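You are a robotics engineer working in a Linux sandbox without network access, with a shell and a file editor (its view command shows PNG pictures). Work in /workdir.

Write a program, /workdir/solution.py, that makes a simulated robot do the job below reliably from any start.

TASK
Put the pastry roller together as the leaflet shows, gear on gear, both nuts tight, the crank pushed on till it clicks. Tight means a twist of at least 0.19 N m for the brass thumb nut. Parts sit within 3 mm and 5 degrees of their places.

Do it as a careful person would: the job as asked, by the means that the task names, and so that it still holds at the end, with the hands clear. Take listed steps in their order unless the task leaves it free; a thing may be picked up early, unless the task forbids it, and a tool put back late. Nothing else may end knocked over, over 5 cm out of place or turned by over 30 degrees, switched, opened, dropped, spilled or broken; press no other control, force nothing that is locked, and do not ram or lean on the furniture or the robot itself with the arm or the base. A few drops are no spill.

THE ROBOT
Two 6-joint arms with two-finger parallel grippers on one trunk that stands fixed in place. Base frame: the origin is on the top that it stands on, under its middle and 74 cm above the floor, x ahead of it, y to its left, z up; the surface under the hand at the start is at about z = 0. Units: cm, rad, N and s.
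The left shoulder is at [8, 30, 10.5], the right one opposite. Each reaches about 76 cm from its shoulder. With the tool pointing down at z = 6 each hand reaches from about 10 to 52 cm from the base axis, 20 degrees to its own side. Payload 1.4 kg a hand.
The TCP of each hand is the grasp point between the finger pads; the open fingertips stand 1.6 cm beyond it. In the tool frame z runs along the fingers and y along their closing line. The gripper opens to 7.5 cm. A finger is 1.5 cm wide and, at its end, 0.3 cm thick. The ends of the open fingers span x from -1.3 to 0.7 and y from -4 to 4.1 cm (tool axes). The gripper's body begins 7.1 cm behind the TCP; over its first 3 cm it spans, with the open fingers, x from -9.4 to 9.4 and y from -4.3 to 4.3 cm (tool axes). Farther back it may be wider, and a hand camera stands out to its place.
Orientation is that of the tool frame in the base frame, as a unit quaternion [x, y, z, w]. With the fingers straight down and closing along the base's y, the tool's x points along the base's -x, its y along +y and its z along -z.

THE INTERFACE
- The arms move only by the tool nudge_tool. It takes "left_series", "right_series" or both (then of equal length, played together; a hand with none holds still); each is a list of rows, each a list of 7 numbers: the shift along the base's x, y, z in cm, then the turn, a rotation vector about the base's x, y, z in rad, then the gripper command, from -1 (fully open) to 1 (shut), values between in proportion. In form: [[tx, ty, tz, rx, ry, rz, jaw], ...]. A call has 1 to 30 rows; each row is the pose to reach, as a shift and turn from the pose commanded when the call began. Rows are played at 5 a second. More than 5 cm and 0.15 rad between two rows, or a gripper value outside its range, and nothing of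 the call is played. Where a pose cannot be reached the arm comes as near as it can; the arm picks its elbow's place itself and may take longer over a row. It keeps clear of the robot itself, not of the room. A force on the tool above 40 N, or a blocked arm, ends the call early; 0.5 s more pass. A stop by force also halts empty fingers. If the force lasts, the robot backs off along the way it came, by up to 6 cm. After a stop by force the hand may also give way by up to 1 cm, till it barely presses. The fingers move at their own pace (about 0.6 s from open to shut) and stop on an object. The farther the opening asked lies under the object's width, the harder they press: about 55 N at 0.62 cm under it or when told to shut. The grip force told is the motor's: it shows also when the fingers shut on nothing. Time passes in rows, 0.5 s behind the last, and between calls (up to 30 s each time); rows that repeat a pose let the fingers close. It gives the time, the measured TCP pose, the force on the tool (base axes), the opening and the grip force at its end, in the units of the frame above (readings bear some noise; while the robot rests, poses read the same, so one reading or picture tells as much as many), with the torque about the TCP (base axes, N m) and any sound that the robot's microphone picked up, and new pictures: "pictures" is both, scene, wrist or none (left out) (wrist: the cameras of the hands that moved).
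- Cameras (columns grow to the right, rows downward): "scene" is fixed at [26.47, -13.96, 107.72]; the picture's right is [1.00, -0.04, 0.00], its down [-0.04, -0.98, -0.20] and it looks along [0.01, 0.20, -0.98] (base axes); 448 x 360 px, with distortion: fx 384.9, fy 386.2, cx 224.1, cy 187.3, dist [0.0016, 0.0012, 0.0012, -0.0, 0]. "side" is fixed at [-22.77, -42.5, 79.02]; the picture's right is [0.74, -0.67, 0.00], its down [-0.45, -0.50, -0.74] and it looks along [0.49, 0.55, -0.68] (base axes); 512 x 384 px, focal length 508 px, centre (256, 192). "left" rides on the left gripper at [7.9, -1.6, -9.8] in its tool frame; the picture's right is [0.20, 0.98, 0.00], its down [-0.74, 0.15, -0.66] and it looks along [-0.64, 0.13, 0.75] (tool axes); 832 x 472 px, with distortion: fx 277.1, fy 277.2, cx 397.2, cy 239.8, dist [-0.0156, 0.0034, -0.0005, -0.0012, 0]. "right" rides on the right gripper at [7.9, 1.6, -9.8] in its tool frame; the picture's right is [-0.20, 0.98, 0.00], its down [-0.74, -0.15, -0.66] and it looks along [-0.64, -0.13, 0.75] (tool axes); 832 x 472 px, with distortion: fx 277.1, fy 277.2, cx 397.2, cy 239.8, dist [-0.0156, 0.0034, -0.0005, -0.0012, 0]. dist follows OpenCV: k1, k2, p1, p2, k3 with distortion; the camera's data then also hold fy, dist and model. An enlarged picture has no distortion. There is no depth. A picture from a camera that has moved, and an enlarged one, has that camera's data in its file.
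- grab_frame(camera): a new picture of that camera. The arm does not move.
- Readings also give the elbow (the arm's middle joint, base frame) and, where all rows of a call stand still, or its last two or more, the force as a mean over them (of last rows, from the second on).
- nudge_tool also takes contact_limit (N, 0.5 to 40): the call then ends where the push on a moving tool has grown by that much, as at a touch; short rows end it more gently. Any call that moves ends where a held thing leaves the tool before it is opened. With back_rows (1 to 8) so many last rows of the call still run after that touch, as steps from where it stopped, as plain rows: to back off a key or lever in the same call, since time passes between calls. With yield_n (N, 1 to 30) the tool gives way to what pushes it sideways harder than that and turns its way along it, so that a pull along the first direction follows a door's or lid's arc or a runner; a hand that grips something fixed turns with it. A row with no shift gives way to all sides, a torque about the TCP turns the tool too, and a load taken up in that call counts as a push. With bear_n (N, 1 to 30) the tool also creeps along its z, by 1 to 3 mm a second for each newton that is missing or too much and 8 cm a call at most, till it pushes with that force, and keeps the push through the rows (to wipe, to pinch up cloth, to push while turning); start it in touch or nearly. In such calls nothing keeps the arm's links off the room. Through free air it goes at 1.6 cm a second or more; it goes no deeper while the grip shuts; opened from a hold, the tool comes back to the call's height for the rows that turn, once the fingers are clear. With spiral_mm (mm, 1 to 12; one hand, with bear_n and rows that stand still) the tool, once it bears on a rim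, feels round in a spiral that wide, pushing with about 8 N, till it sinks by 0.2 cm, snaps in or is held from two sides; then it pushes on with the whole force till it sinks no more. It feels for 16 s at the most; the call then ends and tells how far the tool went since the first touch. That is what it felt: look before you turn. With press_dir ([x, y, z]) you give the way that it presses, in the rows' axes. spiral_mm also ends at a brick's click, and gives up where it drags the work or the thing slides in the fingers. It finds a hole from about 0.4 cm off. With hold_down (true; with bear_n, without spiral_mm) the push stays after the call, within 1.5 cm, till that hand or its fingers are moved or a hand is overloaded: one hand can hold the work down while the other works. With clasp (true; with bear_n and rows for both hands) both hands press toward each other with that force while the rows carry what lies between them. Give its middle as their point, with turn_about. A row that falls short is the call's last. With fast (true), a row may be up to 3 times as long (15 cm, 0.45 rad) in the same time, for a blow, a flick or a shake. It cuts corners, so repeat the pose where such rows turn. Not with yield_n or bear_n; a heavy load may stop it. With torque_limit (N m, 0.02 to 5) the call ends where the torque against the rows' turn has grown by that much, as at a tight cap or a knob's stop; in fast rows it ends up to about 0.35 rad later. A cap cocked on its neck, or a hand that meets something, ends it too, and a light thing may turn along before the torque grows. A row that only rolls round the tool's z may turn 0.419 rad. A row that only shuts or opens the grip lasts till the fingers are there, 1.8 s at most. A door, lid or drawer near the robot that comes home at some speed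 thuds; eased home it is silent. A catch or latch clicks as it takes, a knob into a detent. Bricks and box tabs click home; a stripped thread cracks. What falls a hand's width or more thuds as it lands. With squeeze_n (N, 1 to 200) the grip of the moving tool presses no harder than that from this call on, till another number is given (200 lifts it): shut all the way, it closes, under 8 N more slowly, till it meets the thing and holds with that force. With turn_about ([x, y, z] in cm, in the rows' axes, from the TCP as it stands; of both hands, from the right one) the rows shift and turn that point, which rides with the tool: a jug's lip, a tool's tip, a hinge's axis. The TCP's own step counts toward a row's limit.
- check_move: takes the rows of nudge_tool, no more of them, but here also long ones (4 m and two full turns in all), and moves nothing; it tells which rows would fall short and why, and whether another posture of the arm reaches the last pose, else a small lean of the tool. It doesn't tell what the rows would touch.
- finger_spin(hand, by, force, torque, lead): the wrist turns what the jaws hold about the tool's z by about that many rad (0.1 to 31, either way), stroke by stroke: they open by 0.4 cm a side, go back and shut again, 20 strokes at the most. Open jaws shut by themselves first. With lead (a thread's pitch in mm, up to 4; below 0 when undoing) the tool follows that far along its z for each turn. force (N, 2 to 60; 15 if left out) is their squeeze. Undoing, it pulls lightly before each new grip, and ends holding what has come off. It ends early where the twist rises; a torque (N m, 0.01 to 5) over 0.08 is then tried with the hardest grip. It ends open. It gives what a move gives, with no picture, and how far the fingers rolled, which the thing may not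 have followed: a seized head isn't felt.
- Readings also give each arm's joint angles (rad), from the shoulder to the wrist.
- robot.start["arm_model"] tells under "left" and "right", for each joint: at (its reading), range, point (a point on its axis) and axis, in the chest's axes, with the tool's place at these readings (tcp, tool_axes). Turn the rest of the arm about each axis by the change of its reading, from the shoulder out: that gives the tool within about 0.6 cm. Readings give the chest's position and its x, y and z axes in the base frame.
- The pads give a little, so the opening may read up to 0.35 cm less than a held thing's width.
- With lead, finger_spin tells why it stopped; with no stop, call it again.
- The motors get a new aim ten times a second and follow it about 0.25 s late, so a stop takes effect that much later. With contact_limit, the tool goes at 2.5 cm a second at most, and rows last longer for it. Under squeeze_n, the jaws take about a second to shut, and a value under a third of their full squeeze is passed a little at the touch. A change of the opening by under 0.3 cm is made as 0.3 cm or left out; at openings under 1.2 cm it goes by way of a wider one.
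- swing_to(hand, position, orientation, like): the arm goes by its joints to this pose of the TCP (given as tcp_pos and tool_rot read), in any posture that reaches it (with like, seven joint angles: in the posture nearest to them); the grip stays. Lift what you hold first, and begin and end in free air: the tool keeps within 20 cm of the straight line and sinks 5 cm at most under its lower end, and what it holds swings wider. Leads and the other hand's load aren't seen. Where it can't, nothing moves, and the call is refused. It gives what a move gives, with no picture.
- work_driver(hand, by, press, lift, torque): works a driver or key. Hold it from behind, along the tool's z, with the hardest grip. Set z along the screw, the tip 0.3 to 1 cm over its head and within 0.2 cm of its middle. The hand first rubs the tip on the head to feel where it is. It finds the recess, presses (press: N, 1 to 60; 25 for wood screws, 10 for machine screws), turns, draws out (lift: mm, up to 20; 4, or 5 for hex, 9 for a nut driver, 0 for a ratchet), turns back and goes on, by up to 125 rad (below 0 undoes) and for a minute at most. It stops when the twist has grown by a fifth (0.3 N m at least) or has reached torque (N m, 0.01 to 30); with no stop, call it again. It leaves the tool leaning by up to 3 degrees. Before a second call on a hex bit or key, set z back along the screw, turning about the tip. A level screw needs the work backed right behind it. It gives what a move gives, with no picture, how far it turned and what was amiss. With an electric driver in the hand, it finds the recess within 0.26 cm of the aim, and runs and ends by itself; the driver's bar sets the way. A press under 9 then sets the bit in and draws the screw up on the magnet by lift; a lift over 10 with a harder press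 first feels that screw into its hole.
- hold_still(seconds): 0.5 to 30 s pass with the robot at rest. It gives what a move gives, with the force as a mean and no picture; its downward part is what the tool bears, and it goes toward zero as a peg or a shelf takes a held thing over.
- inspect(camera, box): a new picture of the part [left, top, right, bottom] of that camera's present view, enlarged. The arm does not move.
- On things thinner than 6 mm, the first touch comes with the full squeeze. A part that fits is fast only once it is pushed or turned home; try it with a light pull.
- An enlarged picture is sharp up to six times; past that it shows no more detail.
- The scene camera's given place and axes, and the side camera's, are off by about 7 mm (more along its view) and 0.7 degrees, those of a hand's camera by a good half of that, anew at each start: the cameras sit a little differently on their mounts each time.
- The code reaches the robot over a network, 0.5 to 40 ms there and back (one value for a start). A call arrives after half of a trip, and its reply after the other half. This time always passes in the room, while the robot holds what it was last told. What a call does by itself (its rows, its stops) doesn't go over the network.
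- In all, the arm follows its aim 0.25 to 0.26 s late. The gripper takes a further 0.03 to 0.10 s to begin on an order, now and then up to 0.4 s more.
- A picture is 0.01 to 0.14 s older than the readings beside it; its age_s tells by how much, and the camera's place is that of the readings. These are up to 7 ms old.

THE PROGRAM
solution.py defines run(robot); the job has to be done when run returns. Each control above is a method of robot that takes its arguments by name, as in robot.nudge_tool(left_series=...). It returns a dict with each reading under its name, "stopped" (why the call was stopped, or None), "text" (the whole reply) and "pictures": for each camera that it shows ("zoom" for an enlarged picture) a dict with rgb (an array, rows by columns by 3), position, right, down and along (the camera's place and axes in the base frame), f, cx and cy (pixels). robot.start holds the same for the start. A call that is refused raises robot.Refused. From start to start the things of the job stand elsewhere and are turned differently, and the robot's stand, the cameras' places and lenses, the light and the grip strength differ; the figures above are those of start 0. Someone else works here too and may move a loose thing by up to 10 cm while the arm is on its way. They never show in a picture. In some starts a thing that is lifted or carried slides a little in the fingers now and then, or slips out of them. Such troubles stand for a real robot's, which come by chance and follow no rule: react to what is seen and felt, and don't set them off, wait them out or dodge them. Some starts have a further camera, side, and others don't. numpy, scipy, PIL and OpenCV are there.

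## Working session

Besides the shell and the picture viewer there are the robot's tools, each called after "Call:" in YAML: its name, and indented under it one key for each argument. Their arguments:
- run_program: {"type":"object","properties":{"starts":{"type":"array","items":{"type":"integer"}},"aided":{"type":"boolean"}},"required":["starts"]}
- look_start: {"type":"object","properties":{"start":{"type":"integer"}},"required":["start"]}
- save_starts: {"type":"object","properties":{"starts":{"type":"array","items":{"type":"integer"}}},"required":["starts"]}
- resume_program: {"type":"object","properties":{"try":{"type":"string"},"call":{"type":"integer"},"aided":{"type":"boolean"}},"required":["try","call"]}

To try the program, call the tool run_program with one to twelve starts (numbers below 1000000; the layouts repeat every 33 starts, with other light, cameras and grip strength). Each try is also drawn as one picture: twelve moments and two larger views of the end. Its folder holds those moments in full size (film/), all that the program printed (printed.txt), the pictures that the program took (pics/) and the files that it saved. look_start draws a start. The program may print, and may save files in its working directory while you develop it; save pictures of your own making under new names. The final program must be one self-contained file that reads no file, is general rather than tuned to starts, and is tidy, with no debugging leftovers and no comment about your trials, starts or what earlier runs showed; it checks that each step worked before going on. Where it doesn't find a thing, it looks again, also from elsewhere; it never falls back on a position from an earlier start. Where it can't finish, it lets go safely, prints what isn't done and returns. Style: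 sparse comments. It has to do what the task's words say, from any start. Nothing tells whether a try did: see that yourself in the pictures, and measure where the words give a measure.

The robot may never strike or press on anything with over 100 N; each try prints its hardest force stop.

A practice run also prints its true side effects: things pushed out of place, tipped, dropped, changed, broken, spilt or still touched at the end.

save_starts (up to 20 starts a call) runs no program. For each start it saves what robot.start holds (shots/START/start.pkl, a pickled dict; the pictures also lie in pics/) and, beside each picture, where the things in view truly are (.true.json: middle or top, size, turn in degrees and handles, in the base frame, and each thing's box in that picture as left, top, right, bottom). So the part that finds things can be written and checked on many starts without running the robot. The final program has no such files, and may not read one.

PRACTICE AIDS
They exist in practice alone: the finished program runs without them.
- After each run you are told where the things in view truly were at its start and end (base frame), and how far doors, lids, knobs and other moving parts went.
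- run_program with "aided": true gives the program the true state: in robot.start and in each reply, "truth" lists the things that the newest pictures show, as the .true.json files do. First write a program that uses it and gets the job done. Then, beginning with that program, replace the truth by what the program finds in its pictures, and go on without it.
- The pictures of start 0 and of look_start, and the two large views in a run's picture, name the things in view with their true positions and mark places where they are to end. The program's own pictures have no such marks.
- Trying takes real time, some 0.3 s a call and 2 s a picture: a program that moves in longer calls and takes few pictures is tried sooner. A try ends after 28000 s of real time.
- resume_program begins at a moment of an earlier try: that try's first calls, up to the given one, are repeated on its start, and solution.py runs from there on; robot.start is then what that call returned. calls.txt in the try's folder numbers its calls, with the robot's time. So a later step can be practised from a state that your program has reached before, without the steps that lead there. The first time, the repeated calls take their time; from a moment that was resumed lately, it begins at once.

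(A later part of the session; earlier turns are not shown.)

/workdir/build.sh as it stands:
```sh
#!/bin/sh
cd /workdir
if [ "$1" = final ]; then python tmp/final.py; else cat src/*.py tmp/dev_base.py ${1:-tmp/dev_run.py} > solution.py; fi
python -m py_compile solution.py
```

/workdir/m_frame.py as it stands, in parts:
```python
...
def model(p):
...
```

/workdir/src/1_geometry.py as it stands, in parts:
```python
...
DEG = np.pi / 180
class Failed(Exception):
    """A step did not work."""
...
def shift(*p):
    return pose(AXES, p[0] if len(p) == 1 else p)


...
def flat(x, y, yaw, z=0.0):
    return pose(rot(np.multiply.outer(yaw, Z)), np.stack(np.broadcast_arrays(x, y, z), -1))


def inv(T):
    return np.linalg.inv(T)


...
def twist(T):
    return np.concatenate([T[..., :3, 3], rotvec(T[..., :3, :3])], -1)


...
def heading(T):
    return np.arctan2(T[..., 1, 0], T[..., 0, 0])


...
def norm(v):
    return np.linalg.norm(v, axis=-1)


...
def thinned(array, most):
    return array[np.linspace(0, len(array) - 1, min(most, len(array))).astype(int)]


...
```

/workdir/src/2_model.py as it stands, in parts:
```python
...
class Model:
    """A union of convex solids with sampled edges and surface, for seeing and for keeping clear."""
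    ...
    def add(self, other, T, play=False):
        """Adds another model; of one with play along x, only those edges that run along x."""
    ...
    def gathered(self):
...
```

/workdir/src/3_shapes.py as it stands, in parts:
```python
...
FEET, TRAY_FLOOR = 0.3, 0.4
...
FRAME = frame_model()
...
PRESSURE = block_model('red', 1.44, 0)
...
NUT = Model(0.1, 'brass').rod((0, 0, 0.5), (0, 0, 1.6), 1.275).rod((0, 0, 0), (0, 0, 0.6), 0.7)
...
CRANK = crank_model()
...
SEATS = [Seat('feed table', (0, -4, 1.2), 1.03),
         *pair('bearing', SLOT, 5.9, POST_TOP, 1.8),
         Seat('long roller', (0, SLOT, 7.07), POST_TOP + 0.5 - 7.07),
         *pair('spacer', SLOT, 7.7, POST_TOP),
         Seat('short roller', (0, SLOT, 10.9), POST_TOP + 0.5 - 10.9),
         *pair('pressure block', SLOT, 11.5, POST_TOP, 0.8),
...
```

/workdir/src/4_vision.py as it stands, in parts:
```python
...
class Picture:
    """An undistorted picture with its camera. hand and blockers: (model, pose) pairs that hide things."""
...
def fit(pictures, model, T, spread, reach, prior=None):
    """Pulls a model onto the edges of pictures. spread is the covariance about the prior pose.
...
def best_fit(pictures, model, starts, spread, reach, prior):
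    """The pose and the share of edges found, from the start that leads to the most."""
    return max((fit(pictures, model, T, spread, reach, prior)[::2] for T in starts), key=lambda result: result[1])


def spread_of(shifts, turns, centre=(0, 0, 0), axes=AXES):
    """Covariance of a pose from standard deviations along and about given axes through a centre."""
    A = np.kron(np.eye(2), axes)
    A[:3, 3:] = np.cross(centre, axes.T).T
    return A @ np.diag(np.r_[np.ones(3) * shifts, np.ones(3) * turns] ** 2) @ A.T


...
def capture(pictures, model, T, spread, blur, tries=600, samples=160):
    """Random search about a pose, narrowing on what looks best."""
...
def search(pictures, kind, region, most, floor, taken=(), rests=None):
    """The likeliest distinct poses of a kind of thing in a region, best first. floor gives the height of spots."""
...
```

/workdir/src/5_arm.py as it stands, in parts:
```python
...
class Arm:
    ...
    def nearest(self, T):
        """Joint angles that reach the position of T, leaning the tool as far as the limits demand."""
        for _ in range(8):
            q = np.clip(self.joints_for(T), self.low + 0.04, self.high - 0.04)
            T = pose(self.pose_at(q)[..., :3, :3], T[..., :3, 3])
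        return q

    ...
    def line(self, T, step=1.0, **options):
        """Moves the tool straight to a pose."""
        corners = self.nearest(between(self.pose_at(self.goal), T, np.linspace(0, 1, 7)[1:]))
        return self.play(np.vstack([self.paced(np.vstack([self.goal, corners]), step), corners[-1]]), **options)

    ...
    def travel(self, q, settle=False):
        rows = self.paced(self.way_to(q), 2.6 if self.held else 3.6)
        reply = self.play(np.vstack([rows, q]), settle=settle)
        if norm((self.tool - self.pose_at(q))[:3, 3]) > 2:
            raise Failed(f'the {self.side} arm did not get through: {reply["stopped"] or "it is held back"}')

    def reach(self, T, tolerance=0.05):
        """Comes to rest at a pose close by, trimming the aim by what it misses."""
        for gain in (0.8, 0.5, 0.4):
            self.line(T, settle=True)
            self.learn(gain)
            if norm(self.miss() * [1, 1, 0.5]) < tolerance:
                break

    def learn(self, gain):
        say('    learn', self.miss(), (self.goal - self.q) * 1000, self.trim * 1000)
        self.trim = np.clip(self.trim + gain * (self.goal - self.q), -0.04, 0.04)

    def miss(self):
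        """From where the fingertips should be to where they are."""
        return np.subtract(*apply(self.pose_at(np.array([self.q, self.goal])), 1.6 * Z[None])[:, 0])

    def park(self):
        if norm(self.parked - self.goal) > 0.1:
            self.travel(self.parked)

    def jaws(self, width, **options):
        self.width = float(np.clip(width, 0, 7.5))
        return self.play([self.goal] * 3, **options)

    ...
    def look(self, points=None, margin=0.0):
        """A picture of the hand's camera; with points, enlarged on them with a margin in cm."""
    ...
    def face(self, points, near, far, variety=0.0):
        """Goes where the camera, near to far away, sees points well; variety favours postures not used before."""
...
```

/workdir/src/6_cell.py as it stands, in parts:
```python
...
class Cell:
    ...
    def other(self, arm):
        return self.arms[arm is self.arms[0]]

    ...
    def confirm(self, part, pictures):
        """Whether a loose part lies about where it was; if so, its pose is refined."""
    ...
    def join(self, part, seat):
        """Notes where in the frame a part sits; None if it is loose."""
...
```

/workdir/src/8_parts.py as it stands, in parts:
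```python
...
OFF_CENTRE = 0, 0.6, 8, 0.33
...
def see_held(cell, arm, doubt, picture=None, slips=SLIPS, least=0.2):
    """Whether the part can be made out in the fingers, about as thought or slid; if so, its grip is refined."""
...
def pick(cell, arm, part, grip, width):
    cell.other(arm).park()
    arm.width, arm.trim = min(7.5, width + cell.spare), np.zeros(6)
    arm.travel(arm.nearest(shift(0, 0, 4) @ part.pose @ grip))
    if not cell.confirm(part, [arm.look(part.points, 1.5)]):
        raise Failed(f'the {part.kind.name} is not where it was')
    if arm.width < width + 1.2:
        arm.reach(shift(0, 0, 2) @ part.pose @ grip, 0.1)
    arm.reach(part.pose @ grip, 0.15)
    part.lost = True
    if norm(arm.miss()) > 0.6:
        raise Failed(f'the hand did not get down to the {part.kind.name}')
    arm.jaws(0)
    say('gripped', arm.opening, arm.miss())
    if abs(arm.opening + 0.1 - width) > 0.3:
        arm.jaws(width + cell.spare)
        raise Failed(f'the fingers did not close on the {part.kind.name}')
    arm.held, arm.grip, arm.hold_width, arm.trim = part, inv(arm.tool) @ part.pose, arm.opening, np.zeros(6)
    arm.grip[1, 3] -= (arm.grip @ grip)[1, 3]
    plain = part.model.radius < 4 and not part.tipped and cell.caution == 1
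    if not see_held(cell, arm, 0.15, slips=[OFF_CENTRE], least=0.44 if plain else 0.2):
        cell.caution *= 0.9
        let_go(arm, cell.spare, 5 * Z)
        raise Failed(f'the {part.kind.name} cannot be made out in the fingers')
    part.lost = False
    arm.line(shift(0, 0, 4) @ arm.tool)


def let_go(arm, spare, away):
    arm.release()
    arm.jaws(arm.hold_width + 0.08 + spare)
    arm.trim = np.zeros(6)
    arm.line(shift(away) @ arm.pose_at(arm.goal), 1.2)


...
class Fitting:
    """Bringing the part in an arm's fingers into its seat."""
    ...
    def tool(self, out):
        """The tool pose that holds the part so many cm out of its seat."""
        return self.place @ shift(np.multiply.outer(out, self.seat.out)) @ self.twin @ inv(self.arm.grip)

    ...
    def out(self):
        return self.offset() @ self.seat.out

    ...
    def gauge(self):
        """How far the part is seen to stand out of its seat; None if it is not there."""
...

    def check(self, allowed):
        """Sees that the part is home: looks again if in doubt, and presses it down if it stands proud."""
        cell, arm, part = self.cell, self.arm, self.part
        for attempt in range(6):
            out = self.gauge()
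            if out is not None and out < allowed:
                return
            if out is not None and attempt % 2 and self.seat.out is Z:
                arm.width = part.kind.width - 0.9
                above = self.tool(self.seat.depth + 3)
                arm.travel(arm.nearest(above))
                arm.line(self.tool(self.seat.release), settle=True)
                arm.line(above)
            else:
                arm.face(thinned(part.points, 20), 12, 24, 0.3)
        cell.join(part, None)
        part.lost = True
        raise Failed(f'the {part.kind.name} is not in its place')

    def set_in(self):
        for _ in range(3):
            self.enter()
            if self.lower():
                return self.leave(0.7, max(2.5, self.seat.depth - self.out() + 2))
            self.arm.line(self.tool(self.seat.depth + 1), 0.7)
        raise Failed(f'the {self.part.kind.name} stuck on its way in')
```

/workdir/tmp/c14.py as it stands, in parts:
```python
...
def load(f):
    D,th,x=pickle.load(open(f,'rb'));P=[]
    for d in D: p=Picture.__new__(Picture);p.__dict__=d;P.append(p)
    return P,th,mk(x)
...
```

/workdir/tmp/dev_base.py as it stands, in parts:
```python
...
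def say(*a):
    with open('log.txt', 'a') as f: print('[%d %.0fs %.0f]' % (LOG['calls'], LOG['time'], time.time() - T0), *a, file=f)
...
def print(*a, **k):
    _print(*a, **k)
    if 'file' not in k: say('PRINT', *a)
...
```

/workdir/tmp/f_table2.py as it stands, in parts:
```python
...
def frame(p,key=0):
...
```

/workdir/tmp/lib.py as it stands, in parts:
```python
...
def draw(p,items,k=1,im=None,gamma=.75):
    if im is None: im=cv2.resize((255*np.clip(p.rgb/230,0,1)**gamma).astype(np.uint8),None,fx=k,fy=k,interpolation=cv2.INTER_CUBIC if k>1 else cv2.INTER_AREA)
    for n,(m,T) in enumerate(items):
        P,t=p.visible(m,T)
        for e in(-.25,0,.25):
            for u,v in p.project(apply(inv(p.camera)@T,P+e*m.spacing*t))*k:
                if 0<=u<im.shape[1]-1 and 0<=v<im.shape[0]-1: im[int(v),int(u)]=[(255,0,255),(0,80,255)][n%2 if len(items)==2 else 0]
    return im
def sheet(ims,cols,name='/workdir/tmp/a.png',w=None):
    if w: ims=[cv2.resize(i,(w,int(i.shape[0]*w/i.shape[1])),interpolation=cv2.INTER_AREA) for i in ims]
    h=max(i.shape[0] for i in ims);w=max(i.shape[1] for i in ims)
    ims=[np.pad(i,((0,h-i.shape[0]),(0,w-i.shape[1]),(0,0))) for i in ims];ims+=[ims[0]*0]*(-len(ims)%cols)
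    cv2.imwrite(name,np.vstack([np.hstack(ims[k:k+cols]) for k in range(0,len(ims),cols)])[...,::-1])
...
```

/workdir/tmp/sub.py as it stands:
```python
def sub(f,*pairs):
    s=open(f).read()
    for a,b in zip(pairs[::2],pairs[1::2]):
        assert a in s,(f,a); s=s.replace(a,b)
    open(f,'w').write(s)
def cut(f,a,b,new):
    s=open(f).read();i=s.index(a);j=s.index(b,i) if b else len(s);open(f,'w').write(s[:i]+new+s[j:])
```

```bash
cd /workdir && cat tmp/lib.py; cat > tmp/q1.py <<'E'
exec(open('/workdir/tmp/off2.py').read())
import json
def pic(run,n):
    b=f'/workdir/runs/{run}/pics/{n}_zoom';d=json.load(open(b+'.json'));d['rgb']=cv2.imread(b+'.png')[...,::-1].copy();return Picture(d)
np.set_printoptions(precision=2,suppress=True)
F=flat(29.8,10.1,50*DEG,FEET);ims=[]
A=Model(0.2).add(FRAME,np.eye(4))
for s in SEATS[:7]: A.add(s.kind.model,s.pose,True)
A.gathered()
for n in (472,475,480,483,487,490):
    p=pic('037_start160',n)
    sp=spread_of(0.4,2.5*DEG,(inv(F)@p.camera)[:3,3])+spread_of(0.5,1.5*DEG)
    p.blockers=[]
    T=capture([p],A,F,sp,0.7,900,400)
    for r in (0.5,0.2):
        p.blockers=[(PRESSURE,T@shift(0,0,.6)@SEATS[7].pose)]
        T,_,found=fit([p],A,T,16*sp,r)
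    print(n,'frame',round(found,2))
    items=[(FRAME,T)]
    for i,sp,up in ((7,spread_of((.1,.1,.3),8*DEG),.6),(6,spread_of((.2,.05,.1),.3*DEG),0),(4,spread_of(.1,1*DEG),0)):
        s=SEATS[i];home=T@s.pose
        p.blockers=[(FRAME,T)]+[(o.kind.model,T@shift(0,0,.6*(o is SEATS[7]))@o.pose) for o in SEATS[:8] if o is not s]
        pr=shift(0,0,up)@home
        P,f=best_fit([p],s.kind.model,[pr,capture([p],s.kind.model,pr,sp,0.2,400)],sp,0.12,pr)
        print('  ',s.kind.name,round(f,2),twist(inv(home)@P)*[1,1,1,57,57,57]);items.append((s.kind.model,P))
    k=900/p.size[0];im=None
    for it in items:
        p.blockers=[o for o in items if o is not it];im=draw(p,[it],k,im)
    ims.append(im)
sheet(ims[1::2]+ims[:1],2)
E
OMP_NUM_THREADS=1 python tmp/q1.py
```

```text
import pickle,sys,os,time,glob
for f in sorted(glob.glob('/workdir/src/[1-9]*.py')): exec(compile(open(f).read(),f,'exec'))
np.set_printoptions(precision=3,suppress=True,linewidth=200)
Model.halo=getattr(Model,'halo',.05)
def draw(p,items,k=1,im=None,gamma=.75):
    if im is None: im=cv2.resize((255*np.clip(p.rgb/230,0,1)**gamma).astype(np.uint8),None,fx=k,fy=k,interpolation=cv2.INTER_CUBIC if k>1 else cv2.INTER_AREA)
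    for n,(m,T) in enumerate(items):
        P,t=p.visible(m,T)
        for e in(-.25,0,.25):
            for u,v in p.project(apply(inv(p.camera)@T,P+e*m.spacing*t))*k:
                if 0<=u<im.shape[1]-1 and 0<=v<im.shape[0]-1: im[int(v),int(u)]=[(255,0,255),(0,80,255)][n%2 if len(items)==2 else 0]
    return im
def sheet(ims,cols,name='/workdir/tmp/a.png',w=None):
    if w: ims=[cv2.resize(i,(w,int(i.shape[0]*w/i.shape[1])),interpolation=cv2.INTER_AREA) for i in ims]
    h=max(i.shape[0] for i in ims);w=max(i.shape[1] for i in ims)
    ims=[np.pad(i,((0,h-i.shape[0]),(0,w-i.shape[1]),(0,0))) for i in ims];ims+=[ims[0]*0]*(-len(ims)%cols)
    cv2.imwrite(name,np.vstack([np.hstack(ims[k:k+cols]) for k in range(0,len(ims),cols)])[...,::-1])
def bundle(views,build,par,free,reaches,prior=.3):
    """views: dicts(pics,T,spread[,prior]); build(par,view)->Model"""
    par0=dict(par);nv=len(views)
    for reach in reaches:
        rows=[];cache={}
        for vi,v in enumerate(views):
            v.setdefault('prior',v['T'].copy())
            for p in v['pics']:
                key=getattr(p,'key',0)
                if key not in cache: cache[key]=(build(par,key),[build({**par,k:par[k]+1e-6},key) for k in free])
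                m,ms=cache[key];T=v['T'];eye=(inv(T)@p.camera)[:3,3]
                e=edge_equations(p,m,T,reach)
                if e is None: continue
                allp,_=outline(m.edges,eye);P,_=p.visible(m,T)
                from scipy.spatial import cKDTree
                D=[]
                for m2 in ms:
                    q,_=outline(m2.edges,eye);d,i=cKDTree(q).query(P);dp=(q[i]-P)/1e-6;dp[d>1e-4]=0;D.append(np.sum(dp*e[0][:,:3],1))
                J=np.zeros((len(P),6*nv+len(free)));J[:,6*vi:6*vi+6]=e[0]
                if free: J[:,6*nv:]=np.array(D).T
                rows.append((J,e[1],e[2]))
        J,r,c=map(np.concatenate,zip(*rows));B=np.zeros((J.shape[1],)*2);off=np.zeros(J.shape[1])
        for vi,v in enumerate(views): B[6*vi:6*vi+6,6*vi:6*vi+6]=np.linalg.inv(v['spread']);off[6*vi:6*vi+6]=twist(inv(v['prior'])@v['T'])
        for j,k in enumerate(free): B[6*nv+j,6*nv+j]=1/prior**2;off[6*nv+j]=par[k]-par0[k]
        x=np.zeros(len(off))
        for width in(6,4,3,2,2,2):
            w=c/(1+((r-J@x)/width)**2)**2;H=J.T*w@J+B;x=np.linalg.solve(H,J.T*w@r-B@off)
        for vi,v in enumerate(views): v['T']=v['T']@untwist(x[6*vi:6*vi+6])
        for j,k in enumerate(free): par[k]+=x[6*nv+j]
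    sd=np.sqrt(np.diag(np.linalg.inv(H)))[6*nv:]
    print('med',np.median(np.abs(r[c>0])).round(2),'found',(w.sum()/c.sum()).round(2),' '.join(f'{k}={par[k]:.3f}±{s:.3f}' for k,s in zip(free,sd)))
def say(*a): print(*a)
472 frame 0.12
   pressure block 0.19 [  0.03  -0.09  -0.02 -16.97  -7.4  -28.57]
   short roller 0.12 [ 0.13 -0.    0.07  0.    0.19 -0.1 ]
   spacer 0.35 [ 0.02 -0.02 -0.09 -1.39 -3.13  1.68]
475 frame 0.1
   pressure block 0.34 [-0.01  0.26  0.72 -8.35 24.62 -9.76]
   short roller 0.1 [-0.04 -0.07  0.03  0.    0.15 -0.26]
   spacer 0.21 [ 0.02  0.18  0.03 -0.41 -0.04 -0.44]
480 frame 0.2
   pressure block 0.13 [ 0.13 -0.03  0.59 -0.76 -0.24 -0.05]
   short roller 0.16 [-0.33  0.06  0.06 -0.    0.41 -0.56]
   spacer 0.42 [ 0.43  0.13 -0.02  0.18 -0.11  0.63]
483 frame 0.35
   pressure block 0.65 [ -0.27   0.05   0.78  -0.5  -21.5   -0.23]
   short roller 0.46 [-0.18 -0.01  0.12  0.   -0.82 -0.04]
   spacer 0.38 [-0.    0.1  -0.    0.59 -0.01  0.03]
487 frame 0.16
   pressure block 0.36 [  0.32  -0.03   0.69 -12.76   0.84   0.43]
   short roller 0.13 [-0.49 -0.    0.02  0.   -0.24  0.18]
   spacer 0.18 [ 0.39  0.02 -0.06  0.15  0.98  0.  ]
490 frame 0.22
   pressure block 0.41 [ -0.25  -0.08   0.6   -0.83 -21.11   3.66]
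   short roller 0.13 [-0.32 -0.04 -0.08 -0.   -0.03  0.11]
   spacer 0.43 [ 0.21 -0.05 -0.12  1.27 -0.52  0.34]
```

View /workdir/tmp/a.png

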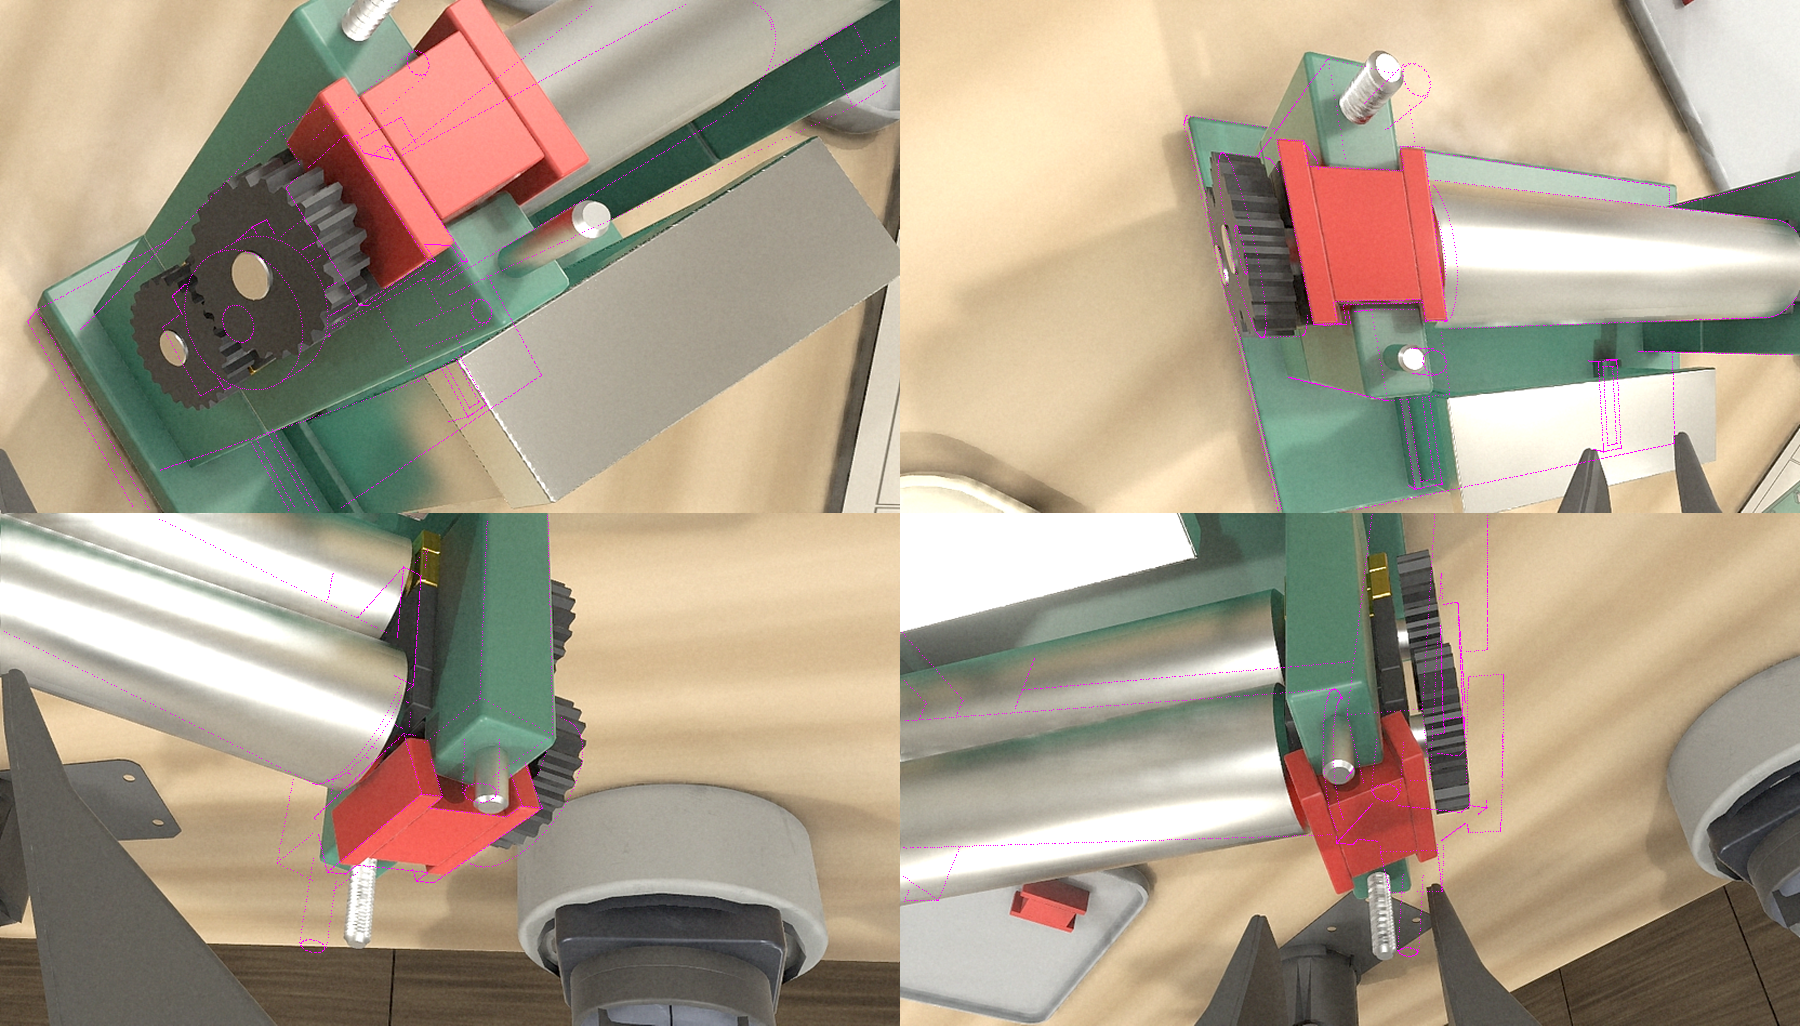

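```bash
cd /workdir && python - <<'E'
import glob,re
for f in sorted(glob.glob('runs/03[3-6]_*/log.txt')):
    cur=None;rows=[]
    for l in open(f):
        if 'FETCH' in l: cur='pressure' in l;row=[]
        if cur:
            if re.search(r'\bafter\b',l): row.append('a'+re.search(r'\[.*?\]',l.split('after')[1])[0])
            if 'seated' in l: row.append('L'+l.split('seated')[1].strip()[:4])
            if 'gauge' in l: row.append('g'+l.split('block')[1].strip()[:30]);print(f[5:17],' '.join(row));row=[]
E
cat tmp/x1.py tmp/dev_base.py; cat tmp/ed.py
```

```text
033_start101 a[-0.03  0.08  0.64] L0.83 a[-0.05  0.08  0.64] g0.72 [-0.01  0.13  0.13 -0.21 
033_start101 a[-0.07  0.04  0.66] L0.83 a[-0.05  0.05  0.66] g0.72 [-0.01  0.11  0.13 -0.48 
033_start102 a[-0.03  0.04  0.55] L0.83 a[-0.05  0.06  0.55] g0.79 [ 0.03 -0.    0.11 -0.52 
033_start102 a[-0.06 -0.01  0.75] L1.0 a[0.   0.06 0.81] g0.73 [-0.05  0.02  0.02  0.27 
033_start107 a[-0.04  0.15  0.8 ] L0.83 a[-0.04  0.15  0.8 ] g0.7 [-0.03 -0.07  0.06  0.61  
033_start107 a[-0.06  0.11  0.64] L0.83 a[-0.07  0.11  0.64] g0.74 [-0.   -0.01 -0.   -0.96 
033_start109 a[-0.11  0.06  0.63] L0.66 a[-0.07  0.07  0.52] g0.82 [-0.05  0.09  0.16 -0.19 
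033_start109 a[-0.07 -0.02  0.67] L0.83 a[-0.07 -0.02  0.67] g0.77 [-0.    0.04  0.07 -0.46 
033_start110 a[-0.04 -0.07  0.54] L0.83 a[-0.02 -0.09  0.55] g0.71 [ 0.05 -0.02  0.01 -0.58 
033_start110 a[0.02 0.05 0.55] L0.83 a[0.02 0.05 0.54] g0.67 [ 0.06  0.02  0.01  0.72 
033_start114 a[-0.06 -0.04  0.57] L0.83 a[-0.06 -0.04  0.57] g0.76 [-0.01 -0.04 -0.05  0.27 
033_start114 a[-0.01 -0.02  0.49] L0.83 a[ 0.02 -0.04  0.5 ] g0.75 [ 0.02 -0.09  0.05  0.57 
033_start117 a[0.01 0.07 0.66] L1.0 a[-0.03  0.06  0.91] g0.72 [ 0.03  0.08 -0.02 -0.05 
033_start117 a[-0.06  0.03  0.58] L0.83 a[-0.04  0.03  0.59] g0.78 [0.03 0.02 0.03 0.02 0.12
033_start121 a[-0.07  0.11  0.76] L1.0 a[-0.06  0.1   0.79] g0.71 [-0.04 -0.13  0.18  0.07 
033_start121 a[0.03 0.06 0.69] L0.83 a[0.06 0.08 0.7 ] g0.79 [-0.01  0.12  0.24  0.57 
033_start123 a[-0.05  0.15  1.14] a[0.02 0.13 0.7 ] L1.0 a[0.02 0.12 0.81] g0.71 [ 0.05 -0.18  0.11  0.58 
033_start123 a[0.05 0.04 0.77] L0.66 a[0.01 0.   0.67] g0.68 [-0.03 -0.1   0.14  0.25 
033_start127 a[-0.09  0.09  0.69] L0.83 a[-0.07  0.08  0.69] g0.75 [ 0.02 -0.04 -0.02 -0.44 
033_start127 a[-0.02  0.04  0.68] L0.66 a[-0.01  0.04  0.56] g0.72 [-0.04  0.18  0.27 -0.8  
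033_start128 a[ 0.01 -0.04  0.62] L0.83 a[ 0.03 -0.04  0.63] g0.72 [ 0.01  0.03 -0.12 -0.6  
033_start128 a[-0.01  0.01  0.57] L0.5 a[ 0.01 -0.01  0.34] g0.76 [ 0.   -0.04  0.06  1.27 
035_start132 a[0.01 0.04 0.8 ] L0.83 a[-0.01  0.05  0.8 ] g0.66 [ 0.07 -0.13  0.11  0.16 
035_start132 a[-0.07  0.02  0.57] L0.83 a[-0.07  0.02  0.57] g0.7 [-0.1   0.16  0.16 -0.88 -
035_start133 a[-0.04  0.03  0.83] L0.83 a[-0.04  0.03  0.84] g0.77 [ 0.03  0.    0.08 -0.17 
035_start133 a[-0.08  0.01  0.59] L0.83 a[-0.06  0.02  0.59] g0.78 [-0.01 -0.    0.01 -0.27 
035_start134 a[-0.02  0.03  0.57] L0.83 a[-0.02  0.03  0.58] g0.73 [ 0.   -0.04  0.08  0.31 
035_start134 a[-0.01  0.06  0.69] L0.83 a[-0.03  0.05  0.69] g0.72 [-0.05  0.03  0.11 -0.6  
035_start137 a[-0.02  0.    0.62] L0.83 a[0.   0.   0.62] g0.67 [-0.05 -0.03  0.12 -0.3  
035_start137 a[-0.02 -0.08  0.56] L0.66 a[-0.01 -0.05  0.39] g0.67 [ 0.02 -0.1   0.13  0.25 
035_start139 a[-0.    0.16  0.7 ] L0.66 a[0.01 0.17 0.54] g0.64 [-0.04 -0.13  0.14  0.57 
035_start139 a[-0.02  0.06  0.55] L0.83 a[-0.02  0.06  0.55] g0.67 [-0.04  0.12  0.19 -0.55 
035_start143 a[-0.07  0.04  0.66] L0.83 a[-0.07  0.05  0.7 ] g0.69 [ 0.01  0.07  0.06 -0.51 
035_start143 a[-0.03  0.03  0.61] L0.83 a[-0.07  0.    0.62] g0.74 [-0.03  0.03 -0.   -1.1  
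035_start146 a[-0.02  0.13  0.76] L0.83 a[-0.03  0.14  0.77] g0.65 [ 0.01 -0.04  0.04  0.29 
035_start146 a[-0.06  0.01  0.63] L0.83 a[-0.1  -0.    0.62] g0.73 [-0.   -0.02  0.02  0.71 
035_start150 a[-0.   -0.01  1.04] a[-0.05  0.06  0.53] L0.83 a[-0.04  0.05  0.76] g0.72 [ 0.02 -0.07  0.11  0.42 
035_start150 a[0.05 0.03 0.72] L0.66 a[0.04 0.03 0.53] g0.71 [ 0.04 -0.1   0.09  0.54 
035_start152 a[-0.02 -0.04  0.6 ] L0.83 a[ 0.01 -0.04  0.6 ] g0.83 [ 0.04  0.   -0.   -0.02 
035_start152 a[-0.05  0.01  0.54] L0.66 a[-0.03 -0.02  0.44] g0.79 [0.02 0.08 0.1  0.41 0.03
035_start156 a[0.02 0.17 0.75] L0.83 a[0.02 0.18 0.75] g0.67 [-0.01 -0.11  0.06  0.67 
035_start156 a[-0.02  0.08  0.53] L0.83 a[-0.01  0.08  0.53] g0.77 [-0.02 -0.12  0.09  0.42 
035_start159 a[-0.03 -0.05  0.66] L0.66 a[-0.03 -0.    0.62] g0.74 [ 0.01 -0.03  0.05 -0.53 
035_start159 a[0.   0.03 0.59] L0.83 a[0.01 0.02 0.59] g0.71 [-0.04 -0.07  0.17 -0.34 
036_start135 a[-0.02  0.02  0.71] L1.0 a[-0.01  0.04  0.86] g0.67 [-0.04  0.01  0.05  0.03 
036_start135 a[-0.07 -0.01  0.63] L0.5 a[-0.04 -0.03  0.35] g0.67 [ 0.04  0.12  0.18  0.65 
036_start136 a[-0.04 -0.09  0.54] L0.83 a[-0.05 -0.09  0.54] g0.74 [ 0.02 -0.02  0.02 -0.31 
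036_start136 a[-0.04 -0.03  0.69] L0.66 a[-0.07 -0.04  0.57] g0.66 [-0.01 -0.03  0.1   0.54 
036_start140 a[-0.02  0.08  0.6 ] L0.83 a[-0.01  0.09  0.6 ] g0.66 [ 0.03  0.08  0.12 -0.09 
036_start140 a[-0.04 -0.01  0.74] L0.66 a[-0.05  0.01  0.54] g0.71 [-0.03 -0.03  0.05  0.79 
036_start141 a[ 0.01 -0.04  0.6 ] L0.83 a[-0.   -0.03  0.61] g0.76 [-0.05 -0.02  0.06 -0.21 
036_start141 a[ 0.04 -0.03  0.57] L0.66 a[ 0.08 -0.03  0.48] g0.73 [-0.06  0.03 -0.    0.1  
036_start142 a[-0.05  0.01  0.62] L1.0 a[-0.   -0.01  0.83] g0.6 [-0.04 -0.05  0.1   0.07  
036_start142 a[ 0.02 -0.02  1.01] a[ 0.09 -0.01  0.61] L0.83 a[ 0.05 -0.02  0.73] g0.7 [ 0.02  0.02  0.1  -0.57  
036_start144 a[0.01 0.07 0.65] L0.83 a[-0.05  0.09  0.64] g0.7 [-0.   -0.09  0.1   0.82  
036_start144 a[-0.01  0.1   0.6 ] L0.66 a[-0.01  0.1   0.6 ] g0.71 [ 0.   -0.11  0.13  0.81 
036_start145 a[-0.04  0.03  0.73] L1.0 a[-0.04  0.03  0.95] g0.81 [-0.01 -0.02  0.08  0.31 
036_start145 a[-0.02 -0.01  0.67] L0.5 a[-0.03  0.02  0.25] g0.72 [-0.03 -0.03 -0.05 -0.84 
036_start147 a[ 0.03 -0.09  0.57] L0.83 a[ 0.01 -0.09  0.57] g0.7 [-0.06 -0.03 -0.07  0.55 -
036_start147 a[0.02 0.01 0.58] L0.66 a[0.01 0.   0.47] g0.77 [-0.02  0.08 -0.13  0.56 
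036_start148 a[-0.07  0.04  0.64] L0.83 a[-0.06  0.04  0.63] g0.63 [-0.01 -0.06  0.09  0.07 
036_start148 a[-0.07  0.04  0.51] L0.66 a[-0.07  0.06  0.41] g0.73 [ 0.02 -0.02  0.05  0.69 
036_start149 a[-0.05  0.06  0.55] L0.83 a[-0.05  0.07  0.55] g0.67 [ 0.03  0.06  0.08 -0.34 
036_start149 a[-0.02  0.03  0.87] L0.83 a[-0.02  0.03  0.87] g0.77 [ 0.01 -0.04  0.05  0.78 
036_start167 a[0.02 0.18 0.63] L1.0 a[0.02 0.2  0.8 ] g0.7 [-0.02 -0.12  0.01  0.65 -
036_start167 a[-0.1   0.08  0.44] L0.83 a[-0.1   0.1   0.44] g0.8 [ 0.    0.11  0.16 -0.4   
036_start171 a[-0.01  0.04  0.62] L0.66 a[-0.01  0.04  0.5 ] g0.76 [ 0.   -0.02 -0.06 -0.08 
036_start171 a[-0.02 -0.02  0.7 ] L0.66 a[ 0.02 -0.    0.56] g0.78 [ 0.    0.01  0.08 -0.28 

_mount, _recover, _move_frame = mount, recover, move_frame
def truth_all(c):
    t = c.call('grab_frame', camera='scene').get('truth') or []
    t = t if isinstance(t, list) else t['things']
    say('   ALL', '; '.join(f"{x['name'][-9:]} {x['centre']} y{x['yaw']:.0f} t{x.get('tilt')}" for x in t if x['name'] in NAMES))
def move_frame(cell):
    say('survey', [len(a.sightings) for a in cell.arms], cell.frame.pose[:2, 3], round(heading(cell.frame.pose) / DEG, 1)); save(cell, 'survey')
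    _move_frame(cell)
def mount(cell, seat):
    save(cell, 'SEAT %d' % SEATS.index(seat))
    _mount(cell, seat)
def recover(cell):
    truth_all(cell); save(cell, 'mishap'); _recover(cell)


# ---- development only
import pickle, time, os, traceback
np.set_printoptions(precision=2, suppress=True, linewidth=200)
NAMES={'brass bearing':'bearing','spacer block':'spacer','pressure block':'pressure block','long-axle roller':'long roller','short-axle roller':'short roller','feed table':'feed table','cheek cap':'cap','crank':'crank','brass thumb nut':'nut','dough roller frame':'frame'}
LOG = {'calls': 0, 'time': 0.0, 'pics': [], 'truth': None}
_call, _look = Cell.call, Arm.look
def call(self, name, **kw):
    r = _call(self, name, **kw); LOG['calls'] += 1; before = LOG['time']; LOG['time'] = r.get('time', LOG['time'])
    if name == 'nudge_tool':
        n = len(kw.get('left_series') or kw.get('right_series'))
        extra = [l for l in r['text'].split('\n') if l.strip() and not l.startswith(('left_', 'right_', 'time:', 'chest', 'truth'))]
        extra = [l for l in extra if 'joints allow' not in l]; keys = {k: r[k] for k in r if not k.startswith(('left', 'right', 'chest')) and k not in ('stopped', 'text', 'time', 'truth', 'pictures')}
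        if LOG['time'] - before < n * .2 + .35 or extra or keys: say('  note', n, round(LOG['time'] - before, 2), extra, keys)
    for k, p in (r.get('pictures') or {}).items(): LOG['last'] = p
    if r.get('truth'): LOG['truth'] = r['truth']
    if r.get('stopped') or 'ound' in str(r.get('text'))and 'sound' in str(r.get('text')).lower(): say('  !', name, r.get('stopped'), [l for l in r['text'].split('\n') if 'sound' in l.lower()])
    return r
def look(self, *a, **k):
    p = _look(self, *a, **k); n = len(LOG['pics']); LOG['pics'].append(n); p.number = LOG['calls']
    os.makedirs('shots', exist_ok=True)
    d = dict(LOG['last']); d['rgb'] = cv2.imencode('.png', np.asarray(d['rgb'], np.uint8))[1]
    pickle.dump(dict(data=d, side=self.side, q=self.q, opening=self.opening, camera=self.camera, tool=self.tool, white=self.white, truth=LOG['last'] and LOG['truth'],
        held=self.held and (self.held.kind.name, self.grip), things=[(t.kind.name, t.pose) for t in [self.cell.frame] + self.cell.parts if t and t is not self.held]), open('shots/%04d.pkl' % LOG['calls'], 'wb'))
    return p
Cell.call, Arm.look = call, look
T0 = time.time()
def say(*a):
    with open('log.txt', 'a') as f: print('[%d %.0fs %.0f]' % (LOG['calls'], LOG['time'], time.time() - T0), *a, file=f)
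_print = print
def print(*a, **k):
    _print(*a, **k)
    if 'file' not in k: say('PRINT', *a)
def save(c, name=''):
    th = lambda t: {**{k: v for k, v in t.__dict__.items() if k not in ('kind', 'model')}, 'kind': t.kind.name}
    keep = 'errors goal aim lead trim width grip hold_width white given_mount used lens base'.split()
    st = dict(frame=th(c.frame), trays=[th(t) for t in c.trays], parts=[th(t) for t in c.parts], calls=LOG['calls'], pegs=[T for _, T in c.pegs],
              arms=[{**{k: getattr(a, k) for k in keep}, 'q': a.q, 'opening': a.opening, 'held': a.held and c.parts.index(a.held)} for a in c.arms])
    pickle.dump(st, open('state_%d.pkl' % LOG['calls'], 'wb')); say('saved', name)
def restore(robot, path):
    st = pickle.load(open(path, 'rb')); now = robot.start
    class Fake: start = pickle.load(open('/workdir/shots/0/start.pkl', 'rb'))
    c = Cell(Fake); c.robot = robot; c.fixtures = [TRUNK, FAR_SIDE]; LOG['calls'] = st['calls']
    def th(d):
        t = Thing(KINDS[d['kind']], d['pose']); t.__dict__.update({k: v for k, v in d.items() if k != 'kind'}); return t
    c.frame, c.trays, c.parts = th(st['frame']), [th(d) for d in st['trays']], [th(d) for d in st['parts']]
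    for a, d in zip(c.arms, st['arms']):
        a.__dict__.update(d); a.calibrate(a.errors); a.held = None if d['held'] is None else c.parts[d['held']]
        a.housing = camera_model(a.given_mount); a.finger_sighting = True
    c.join(c.parts[0], c.parts[0].seat); c.pegs = [(PEGS, T) for T in st.get('pegs', [])]
    return c

def truth(c, *names):
    t = c.call('grab_frame', camera='scene').get('truth') or []
    t = t if isinstance(t, list) else t['things']
    F = [x for x in t if 'frame' in x['name']]
    if F:
        F = flat(*F[0]['centre'][:2], F[0]['yaw'] * DEG)
        print('   TRUE', '; '.join(f"{x['name'][-9:]} {apply(inv(F), np.array([x['centre']]))[0].round(1)} {x.get('foot_top_z')} t{x.get('tilt')}" for x in t if x['name'] in NAMES and np.all(np.abs(apply(inv(F), np.array([x['centre']]))[0][:2]) < (20, 8)) and 'frame' not in x['name']))
from sub import *
f='../src/8_parts.py'
cut(f,'SLIPS = ','def pick(','''# Ways in which a part may lie off in the fingers: sunk, slide, swing, and the share of edges that settles it
OFF_CENTRE = 0, 0.6, 8, 0.33
SLIPS = (0.25, 0.2, 4, 0.6), (0.7, 0.3, 4, 0.55), OFF_CENTRE, (0, 0.9, 30, 0)


def see_held(cell, arm, doubt, picture=None, slips=SLIPS, least=0.2):
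    """Whether the part can be made out in the fingers, about as thought or slid; if so, its grip is refined."""
    part, expected, M = arm.held, arm.tool @ arm.grip, inv(arm.grip)
    picture = picture or arm.look(apply(expected, part.model.points), 1.5)
    picture.blockers, best, most = cell.things(), 0.0, 12
    for sunk, slide, swing, enough in ((0, doubt, 15 * doubt, 0.58), *slips):
        prior = shift(0, 0, -sunk) @ expected
        spread = spread_of((slide, 0.05, slide), np.array([0.8, swing, 0.8]) * DEG, M[:3, 3] + M[:3, 2], M[:3, :3])
        starts = [capture([picture], part.model, prior, spread, blur, 300) for blur in (0.1, 0.3) if slide > doubt]
        for T in starts or [prior]:
            T, _, found = fit([picture], part.model, T, spread, max(0.1, 1.5 * doubt), prior)
            swung = norm(twist(inv(expected) @ T)[3:])  # a flat face fits as well when mirrored far round
            matches = found * len(picture.visible(part.model, T)[0]) / min(1 + 4 * swung ** 2, 1.7)
            say('see_held', slide, round(found, 2), twist(inv(expected) @ T) * [1, 1, 1, 57, 57, 57], round(matches))
            if found > 1.12 * best and matches > 1.12 * most:
                best, most, part.pose = found, matches, T
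        if best > max(enough, least):
            break
    if best > least:
        arm.grip = inv(arm.tool) @ part.pose
    return best > least


''')
sub(f,"slips=SLIPS[1:2]","slips=[OFF_CENTRE]")
```

```bash
cd /workdir && cp -r src tmp/src_bak9 && cat tmp/sub.py && cd tmp && cat > ed.py <<'E'
from sub import *
f='../src/8_parts.py'
cut(f,'def pick(','def let_go(','''def seize(arm, part, grip, width):
    """Closes the open fingers round a part, and tells whether they hold it."""
    arm.jaws(0)
    say('gripped', arm.opening, arm.miss())
    if abs(arm.opening + 0.1 - width) > 0.3:
        arm.jaws(width + arm.cell.spare)
        return False
    arm.held, arm.grip, arm.hold_width, arm.trim = part, inv(arm.tool) @ part.pose, arm.opening, np.zeros(6)
    arm.grip[1, 3] -= (arm.grip @ grip)[1, 3]
    return True


def pick(cell, arm, part, grip, width):
    cell.other(arm).park()
    arm.width, arm.trim = min(7.5, width + cell.spare), np.zeros(6)
    arm.travel(arm.nearest(shift(0, 0, 4) @ part.pose @ grip))
    if not cell.confirm(part, [arm.look(part.points, 1.5)]):
        raise Failed(f'the {part.kind.name} is not where it was')
    if arm.width < width + 1.2:
        arm.reach(shift(0, 0, 2) @ part.pose @ grip, 0.1)
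    arm.reach(part.pose @ grip, 0.15)
    part.lost = True
    if norm(arm.miss()) > 0.6:
        raise Failed(f'the hand did not get down to the {part.kind.name}')
    if not seize(arm, part, grip, width):
        raise Failed(f'the fingers did not close on the {part.kind.name}')
    plain = part.model.radius < 4 and not part.tipped and cell.caution == 1
    if not see_held(cell, arm, 0.15, slips=[OFF_CENTRE], least=0.44 if plain else 0.2):
        cell.caution *= 0.9
        let_go(arm, cell.spare, 5 * Z)
        raise Failed(f'the {part.kind.name} cannot be made out in the fingers')
    part.lost = False
    arm.line(shift(0, 0, 4) @ arm.tool)


''')
sub(f,'''    arm.jaws(0)
    say('gripped', arm.opening, arm.miss())
    if abs(arm.opening + 0.1 - width) > 0.3:
        arm.jaws(width + arm.cell.spare)
''','''    opened = arm.width
    arm.jaws(0)
    say('gripped', arm.opening, arm.miss())
    if abs(arm.opening + 0.1 - width) > 0.3:
        arm.jaws(opened)
''')
cut(f,'    def check(self','    def set_in(','''    def reach_in(self, out, spare):
        """Brings the empty fingers, so much wider than the part, to where they would hold it so many cm out."""
        self.arm.width = self.part.kind.width + spare
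        self.arm.travel(self.arm.nearest(self.tool(self.seat.depth + 3)), settle=True)
        self.arm.learn(0.8)
        self.arm.line(self.tool(max(out, self.seat.release)), settle=True)

    def take_back(self, out):
        """Whether the part, about so many cm out of its seat, could be drawn out again."""
        arm, part, above = self.arm, self.part, self.tool(self.seat.depth + 3)
        self.reach_in(out, 1.1)
        if taken := seize(arm, part, inv(arm.grip), part.kind.width):
            arm.grip = inv(arm.tool) @ shift(0, 0, out) @ arm.tool @ arm.grip
            self.cell.join(part, None)
        arm.line(above, 0.7)
        return taken

    def check(self, allowed):
        """Sees that the part is home: looks again if in doubt, presses it down if proud, or else draws it out."""
        arm, part, seen = self.arm, self.part, []
        for attempt in range(6):
            if (out := self.gauge()) is not None:
                if out < allowed:
                    return
                seen.append(out)
            if out is not None and attempt % 2 and self.seat.out is Z:
                self.reach_in(0, -0.9)
                arm.line(self.tool(self.seat.depth + 3))
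            else:
                arm.face(thinned(part.points, 20), 12, 24, 0.3)
        if part.model in (NUT, CRANK) or not (self.take_back(min(seen, default=self.seat.release)) or seen):
            self.cell.join(part, None)
            part.lost = True
        raise Failed(f'the {part.kind.name} is not in its place')

''')
E
python ed.py && cd .. && cat > tmp/x2.py <<'E'
exec_x1 = 1
E
cp tmp/x1.py tmp/x2.py && ./build.sh tmp/x1.py && diff tmp/src_bak9/8_parts.py src/8_parts.py
```

```text
def sub(f,*pairs):
    s=open(f).read()
    for a,b in zip(pairs[::2],pairs[1::2]):
        assert a in s,(f,a); s=s.replace(a,b)
    open(f,'w').write(s)
def cut(f,a,b,new):
    s=open(f).read();i=s.index(a);j=s.index(b,i) if b else len(s);open(f,'w').write(s[:i]+new+s[j:])
116a117,129
> def seize(arm, part, grip, width):
>     """Closes the open fingers round a part, and tells whether they hold it."""
>     opened = arm.width
>     arm.jaws(0)
>     say('gripped', arm.opening, arm.miss())
>     if abs(arm.opening + 0.1 - width) > 0.3:
>         arm.jaws(opened)
>         return False
>     arm.held, arm.grip, arm.hold_width, arm.trim = part, inv(arm.tool) @ part.pose, arm.opening, np.zeros(6)
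>     arm.grip[1, 3] -= (arm.grip @ grip)[1, 3]
>     return True
> 
> 
129,132c142
<     arm.jaws(0)
<     say('gripped', arm.opening, arm.miss())
<     if abs(arm.opening + 0.1 - width) > 0.3:
<         arm.jaws(width + cell.spare)
---
>     if not seize(arm, part, grip, width):
134,135d143
<     arm.held, arm.grip, arm.hold_width, arm.trim = part, inv(arm.tool) @ part.pose, arm.opening, np.zeros(6)
<     arm.grip[1, 3] -= (arm.grip @ grip)[1, 3]
354a363,379
>     def reach_in(self, out, spare):
>         """Brings the empty fingers, so much wider than the part, to where they would hold it so many cm out."""
>         self.arm.width = self.part.kind.width + spare
>         self.arm.travel(self.arm.nearest(self.tool(self.seat.depth + 3)), settle=True)
>         self.arm.learn(0.8)
>         self.arm.line(self.tool(max(out, self.seat.release)), settle=True)
> 
>     def take_back(self, out):
>         """Whether the part, about so many cm out of its seat, could be drawn out again."""
>         arm, part, above = self.arm, self.part, self.tool(self.seat.depth + 3)
>         self.reach_in(out, 1.1)
>         if taken := seize(arm, part, inv(arm.grip), part.kind.width):
>             arm.grip = inv(arm.tool) @ shift(0, 0, out) @ arm.tool @ arm.grip
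>             self.cell.join(part, None)
>         arm.line(above, 0.7)
>         return taken
> 
356,357c381,382
<         """Sees that the part is home: looks again if in doubt, and presses it down if it stands proud."""
<         cell, arm, part = self.cell, self.arm, self.part
---
>         """Sees that the part is home: looks again if in doubt, presses it down if proud, or else draws it out."""
>         arm, part, seen = self.arm, self.part, []
359,361c384,387
<             out = self.gauge()
<             if out is not None and out < allowed:
<                 return
---
>             if (out := self.gauge()) is not None:
>                 if out < allowed:
>                     return
>                 seen.append(out)
363,367c389,390
<                 arm.width = part.kind.width - 0.9
<                 above = self.tool(self.seat.depth + 3)
<                 arm.travel(arm.nearest(above))
<                 arm.line(self.tool(self.seat.release), settle=True)
<                 arm.line(above)
---
>                 self.reach_in(0, -0.9)
>                 arm.line(self.tool(self.seat.depth + 3))
370,371c393,395
<         cell.join(part, None)
<         part.lost = True
---
>         if part.model in (NUT, CRANK) or not (self.take_back(min(seen, default=self.seat.release)) or seen):
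>             self.cell.join(part, None)
>             part.lost = True
```

```bash
cd /workdir/tmp && cat > ed.py <<'E'
from sub import *
f='../src/8_parts.py'
cut(f,'    def take_back(self','    def set_in(','''    def take_back(self, out):
        """Draws the part out again, if the fingers find it about so many cm out of its seat."""
        arm, part, above = self.arm, self.part, self.tool(self.seat.depth + 3)
        self.reach_in(out, 1.1)
        part.pose = self.tool(out) @ arm.grip
        if seize(arm, part, inv(arm.grip), part.kind.width):
            self.cell.join(part, None)
            part.lost = False
        arm.line(above, 0.7)

    def check(self, allowed):
        """Sees that the part is home: looks again if in doubt, presses it down if proud, or else draws it out."""
        arm, part, seen = self.arm, self.part, []
        for attempt in range(6):
            if (out := self.gauge()) is not None:
                if out < allowed:
                    return
                seen.append(out)
            if out is not None and attempt % 2 and self.seat.out is Z:
                self.reach_in(0, -0.9)
                arm.line(self.tool(self.seat.depth + 3))
            else:
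                arm.face(thinned(part.points, 20), 12, 24, 0.3)
        if not seen:
            self.cell.join(part, None)
            part.lost = True
        if part.model not in (NUT, CRANK):
            self.take_back(min(seen, default=self.seat.release))
        raise Failed(f'the {part.kind.name} is not in its place')

''')
E
python ed.py && cd .. && cat tmp/x1.py > tmp/x2.py && cat >> tmp/x2.py <<'E'
_gauge, _mf2, FORCED = Fitting.gauge, move_frame, {}
def move_frame(cell):
    FORCED.setdefault('on', abs(heading(cell.frame.pose) / DEG + 139) > 5); _mf2(cell)
def gauge(self):
    out = _gauge(self); i = SEATS.index(self.seat)
    if FORCED['on'] and i in (0, 1, 3, 4, 6, 7, 9) and FORCED.setdefault(i, 0) < 6:
        FORCED[i] += 1; say('FORCED', out); return 0.31
    return out
Fitting.gauge = gauge
E
./build.sh tmp/x2.py
```

```text
(no output)
```

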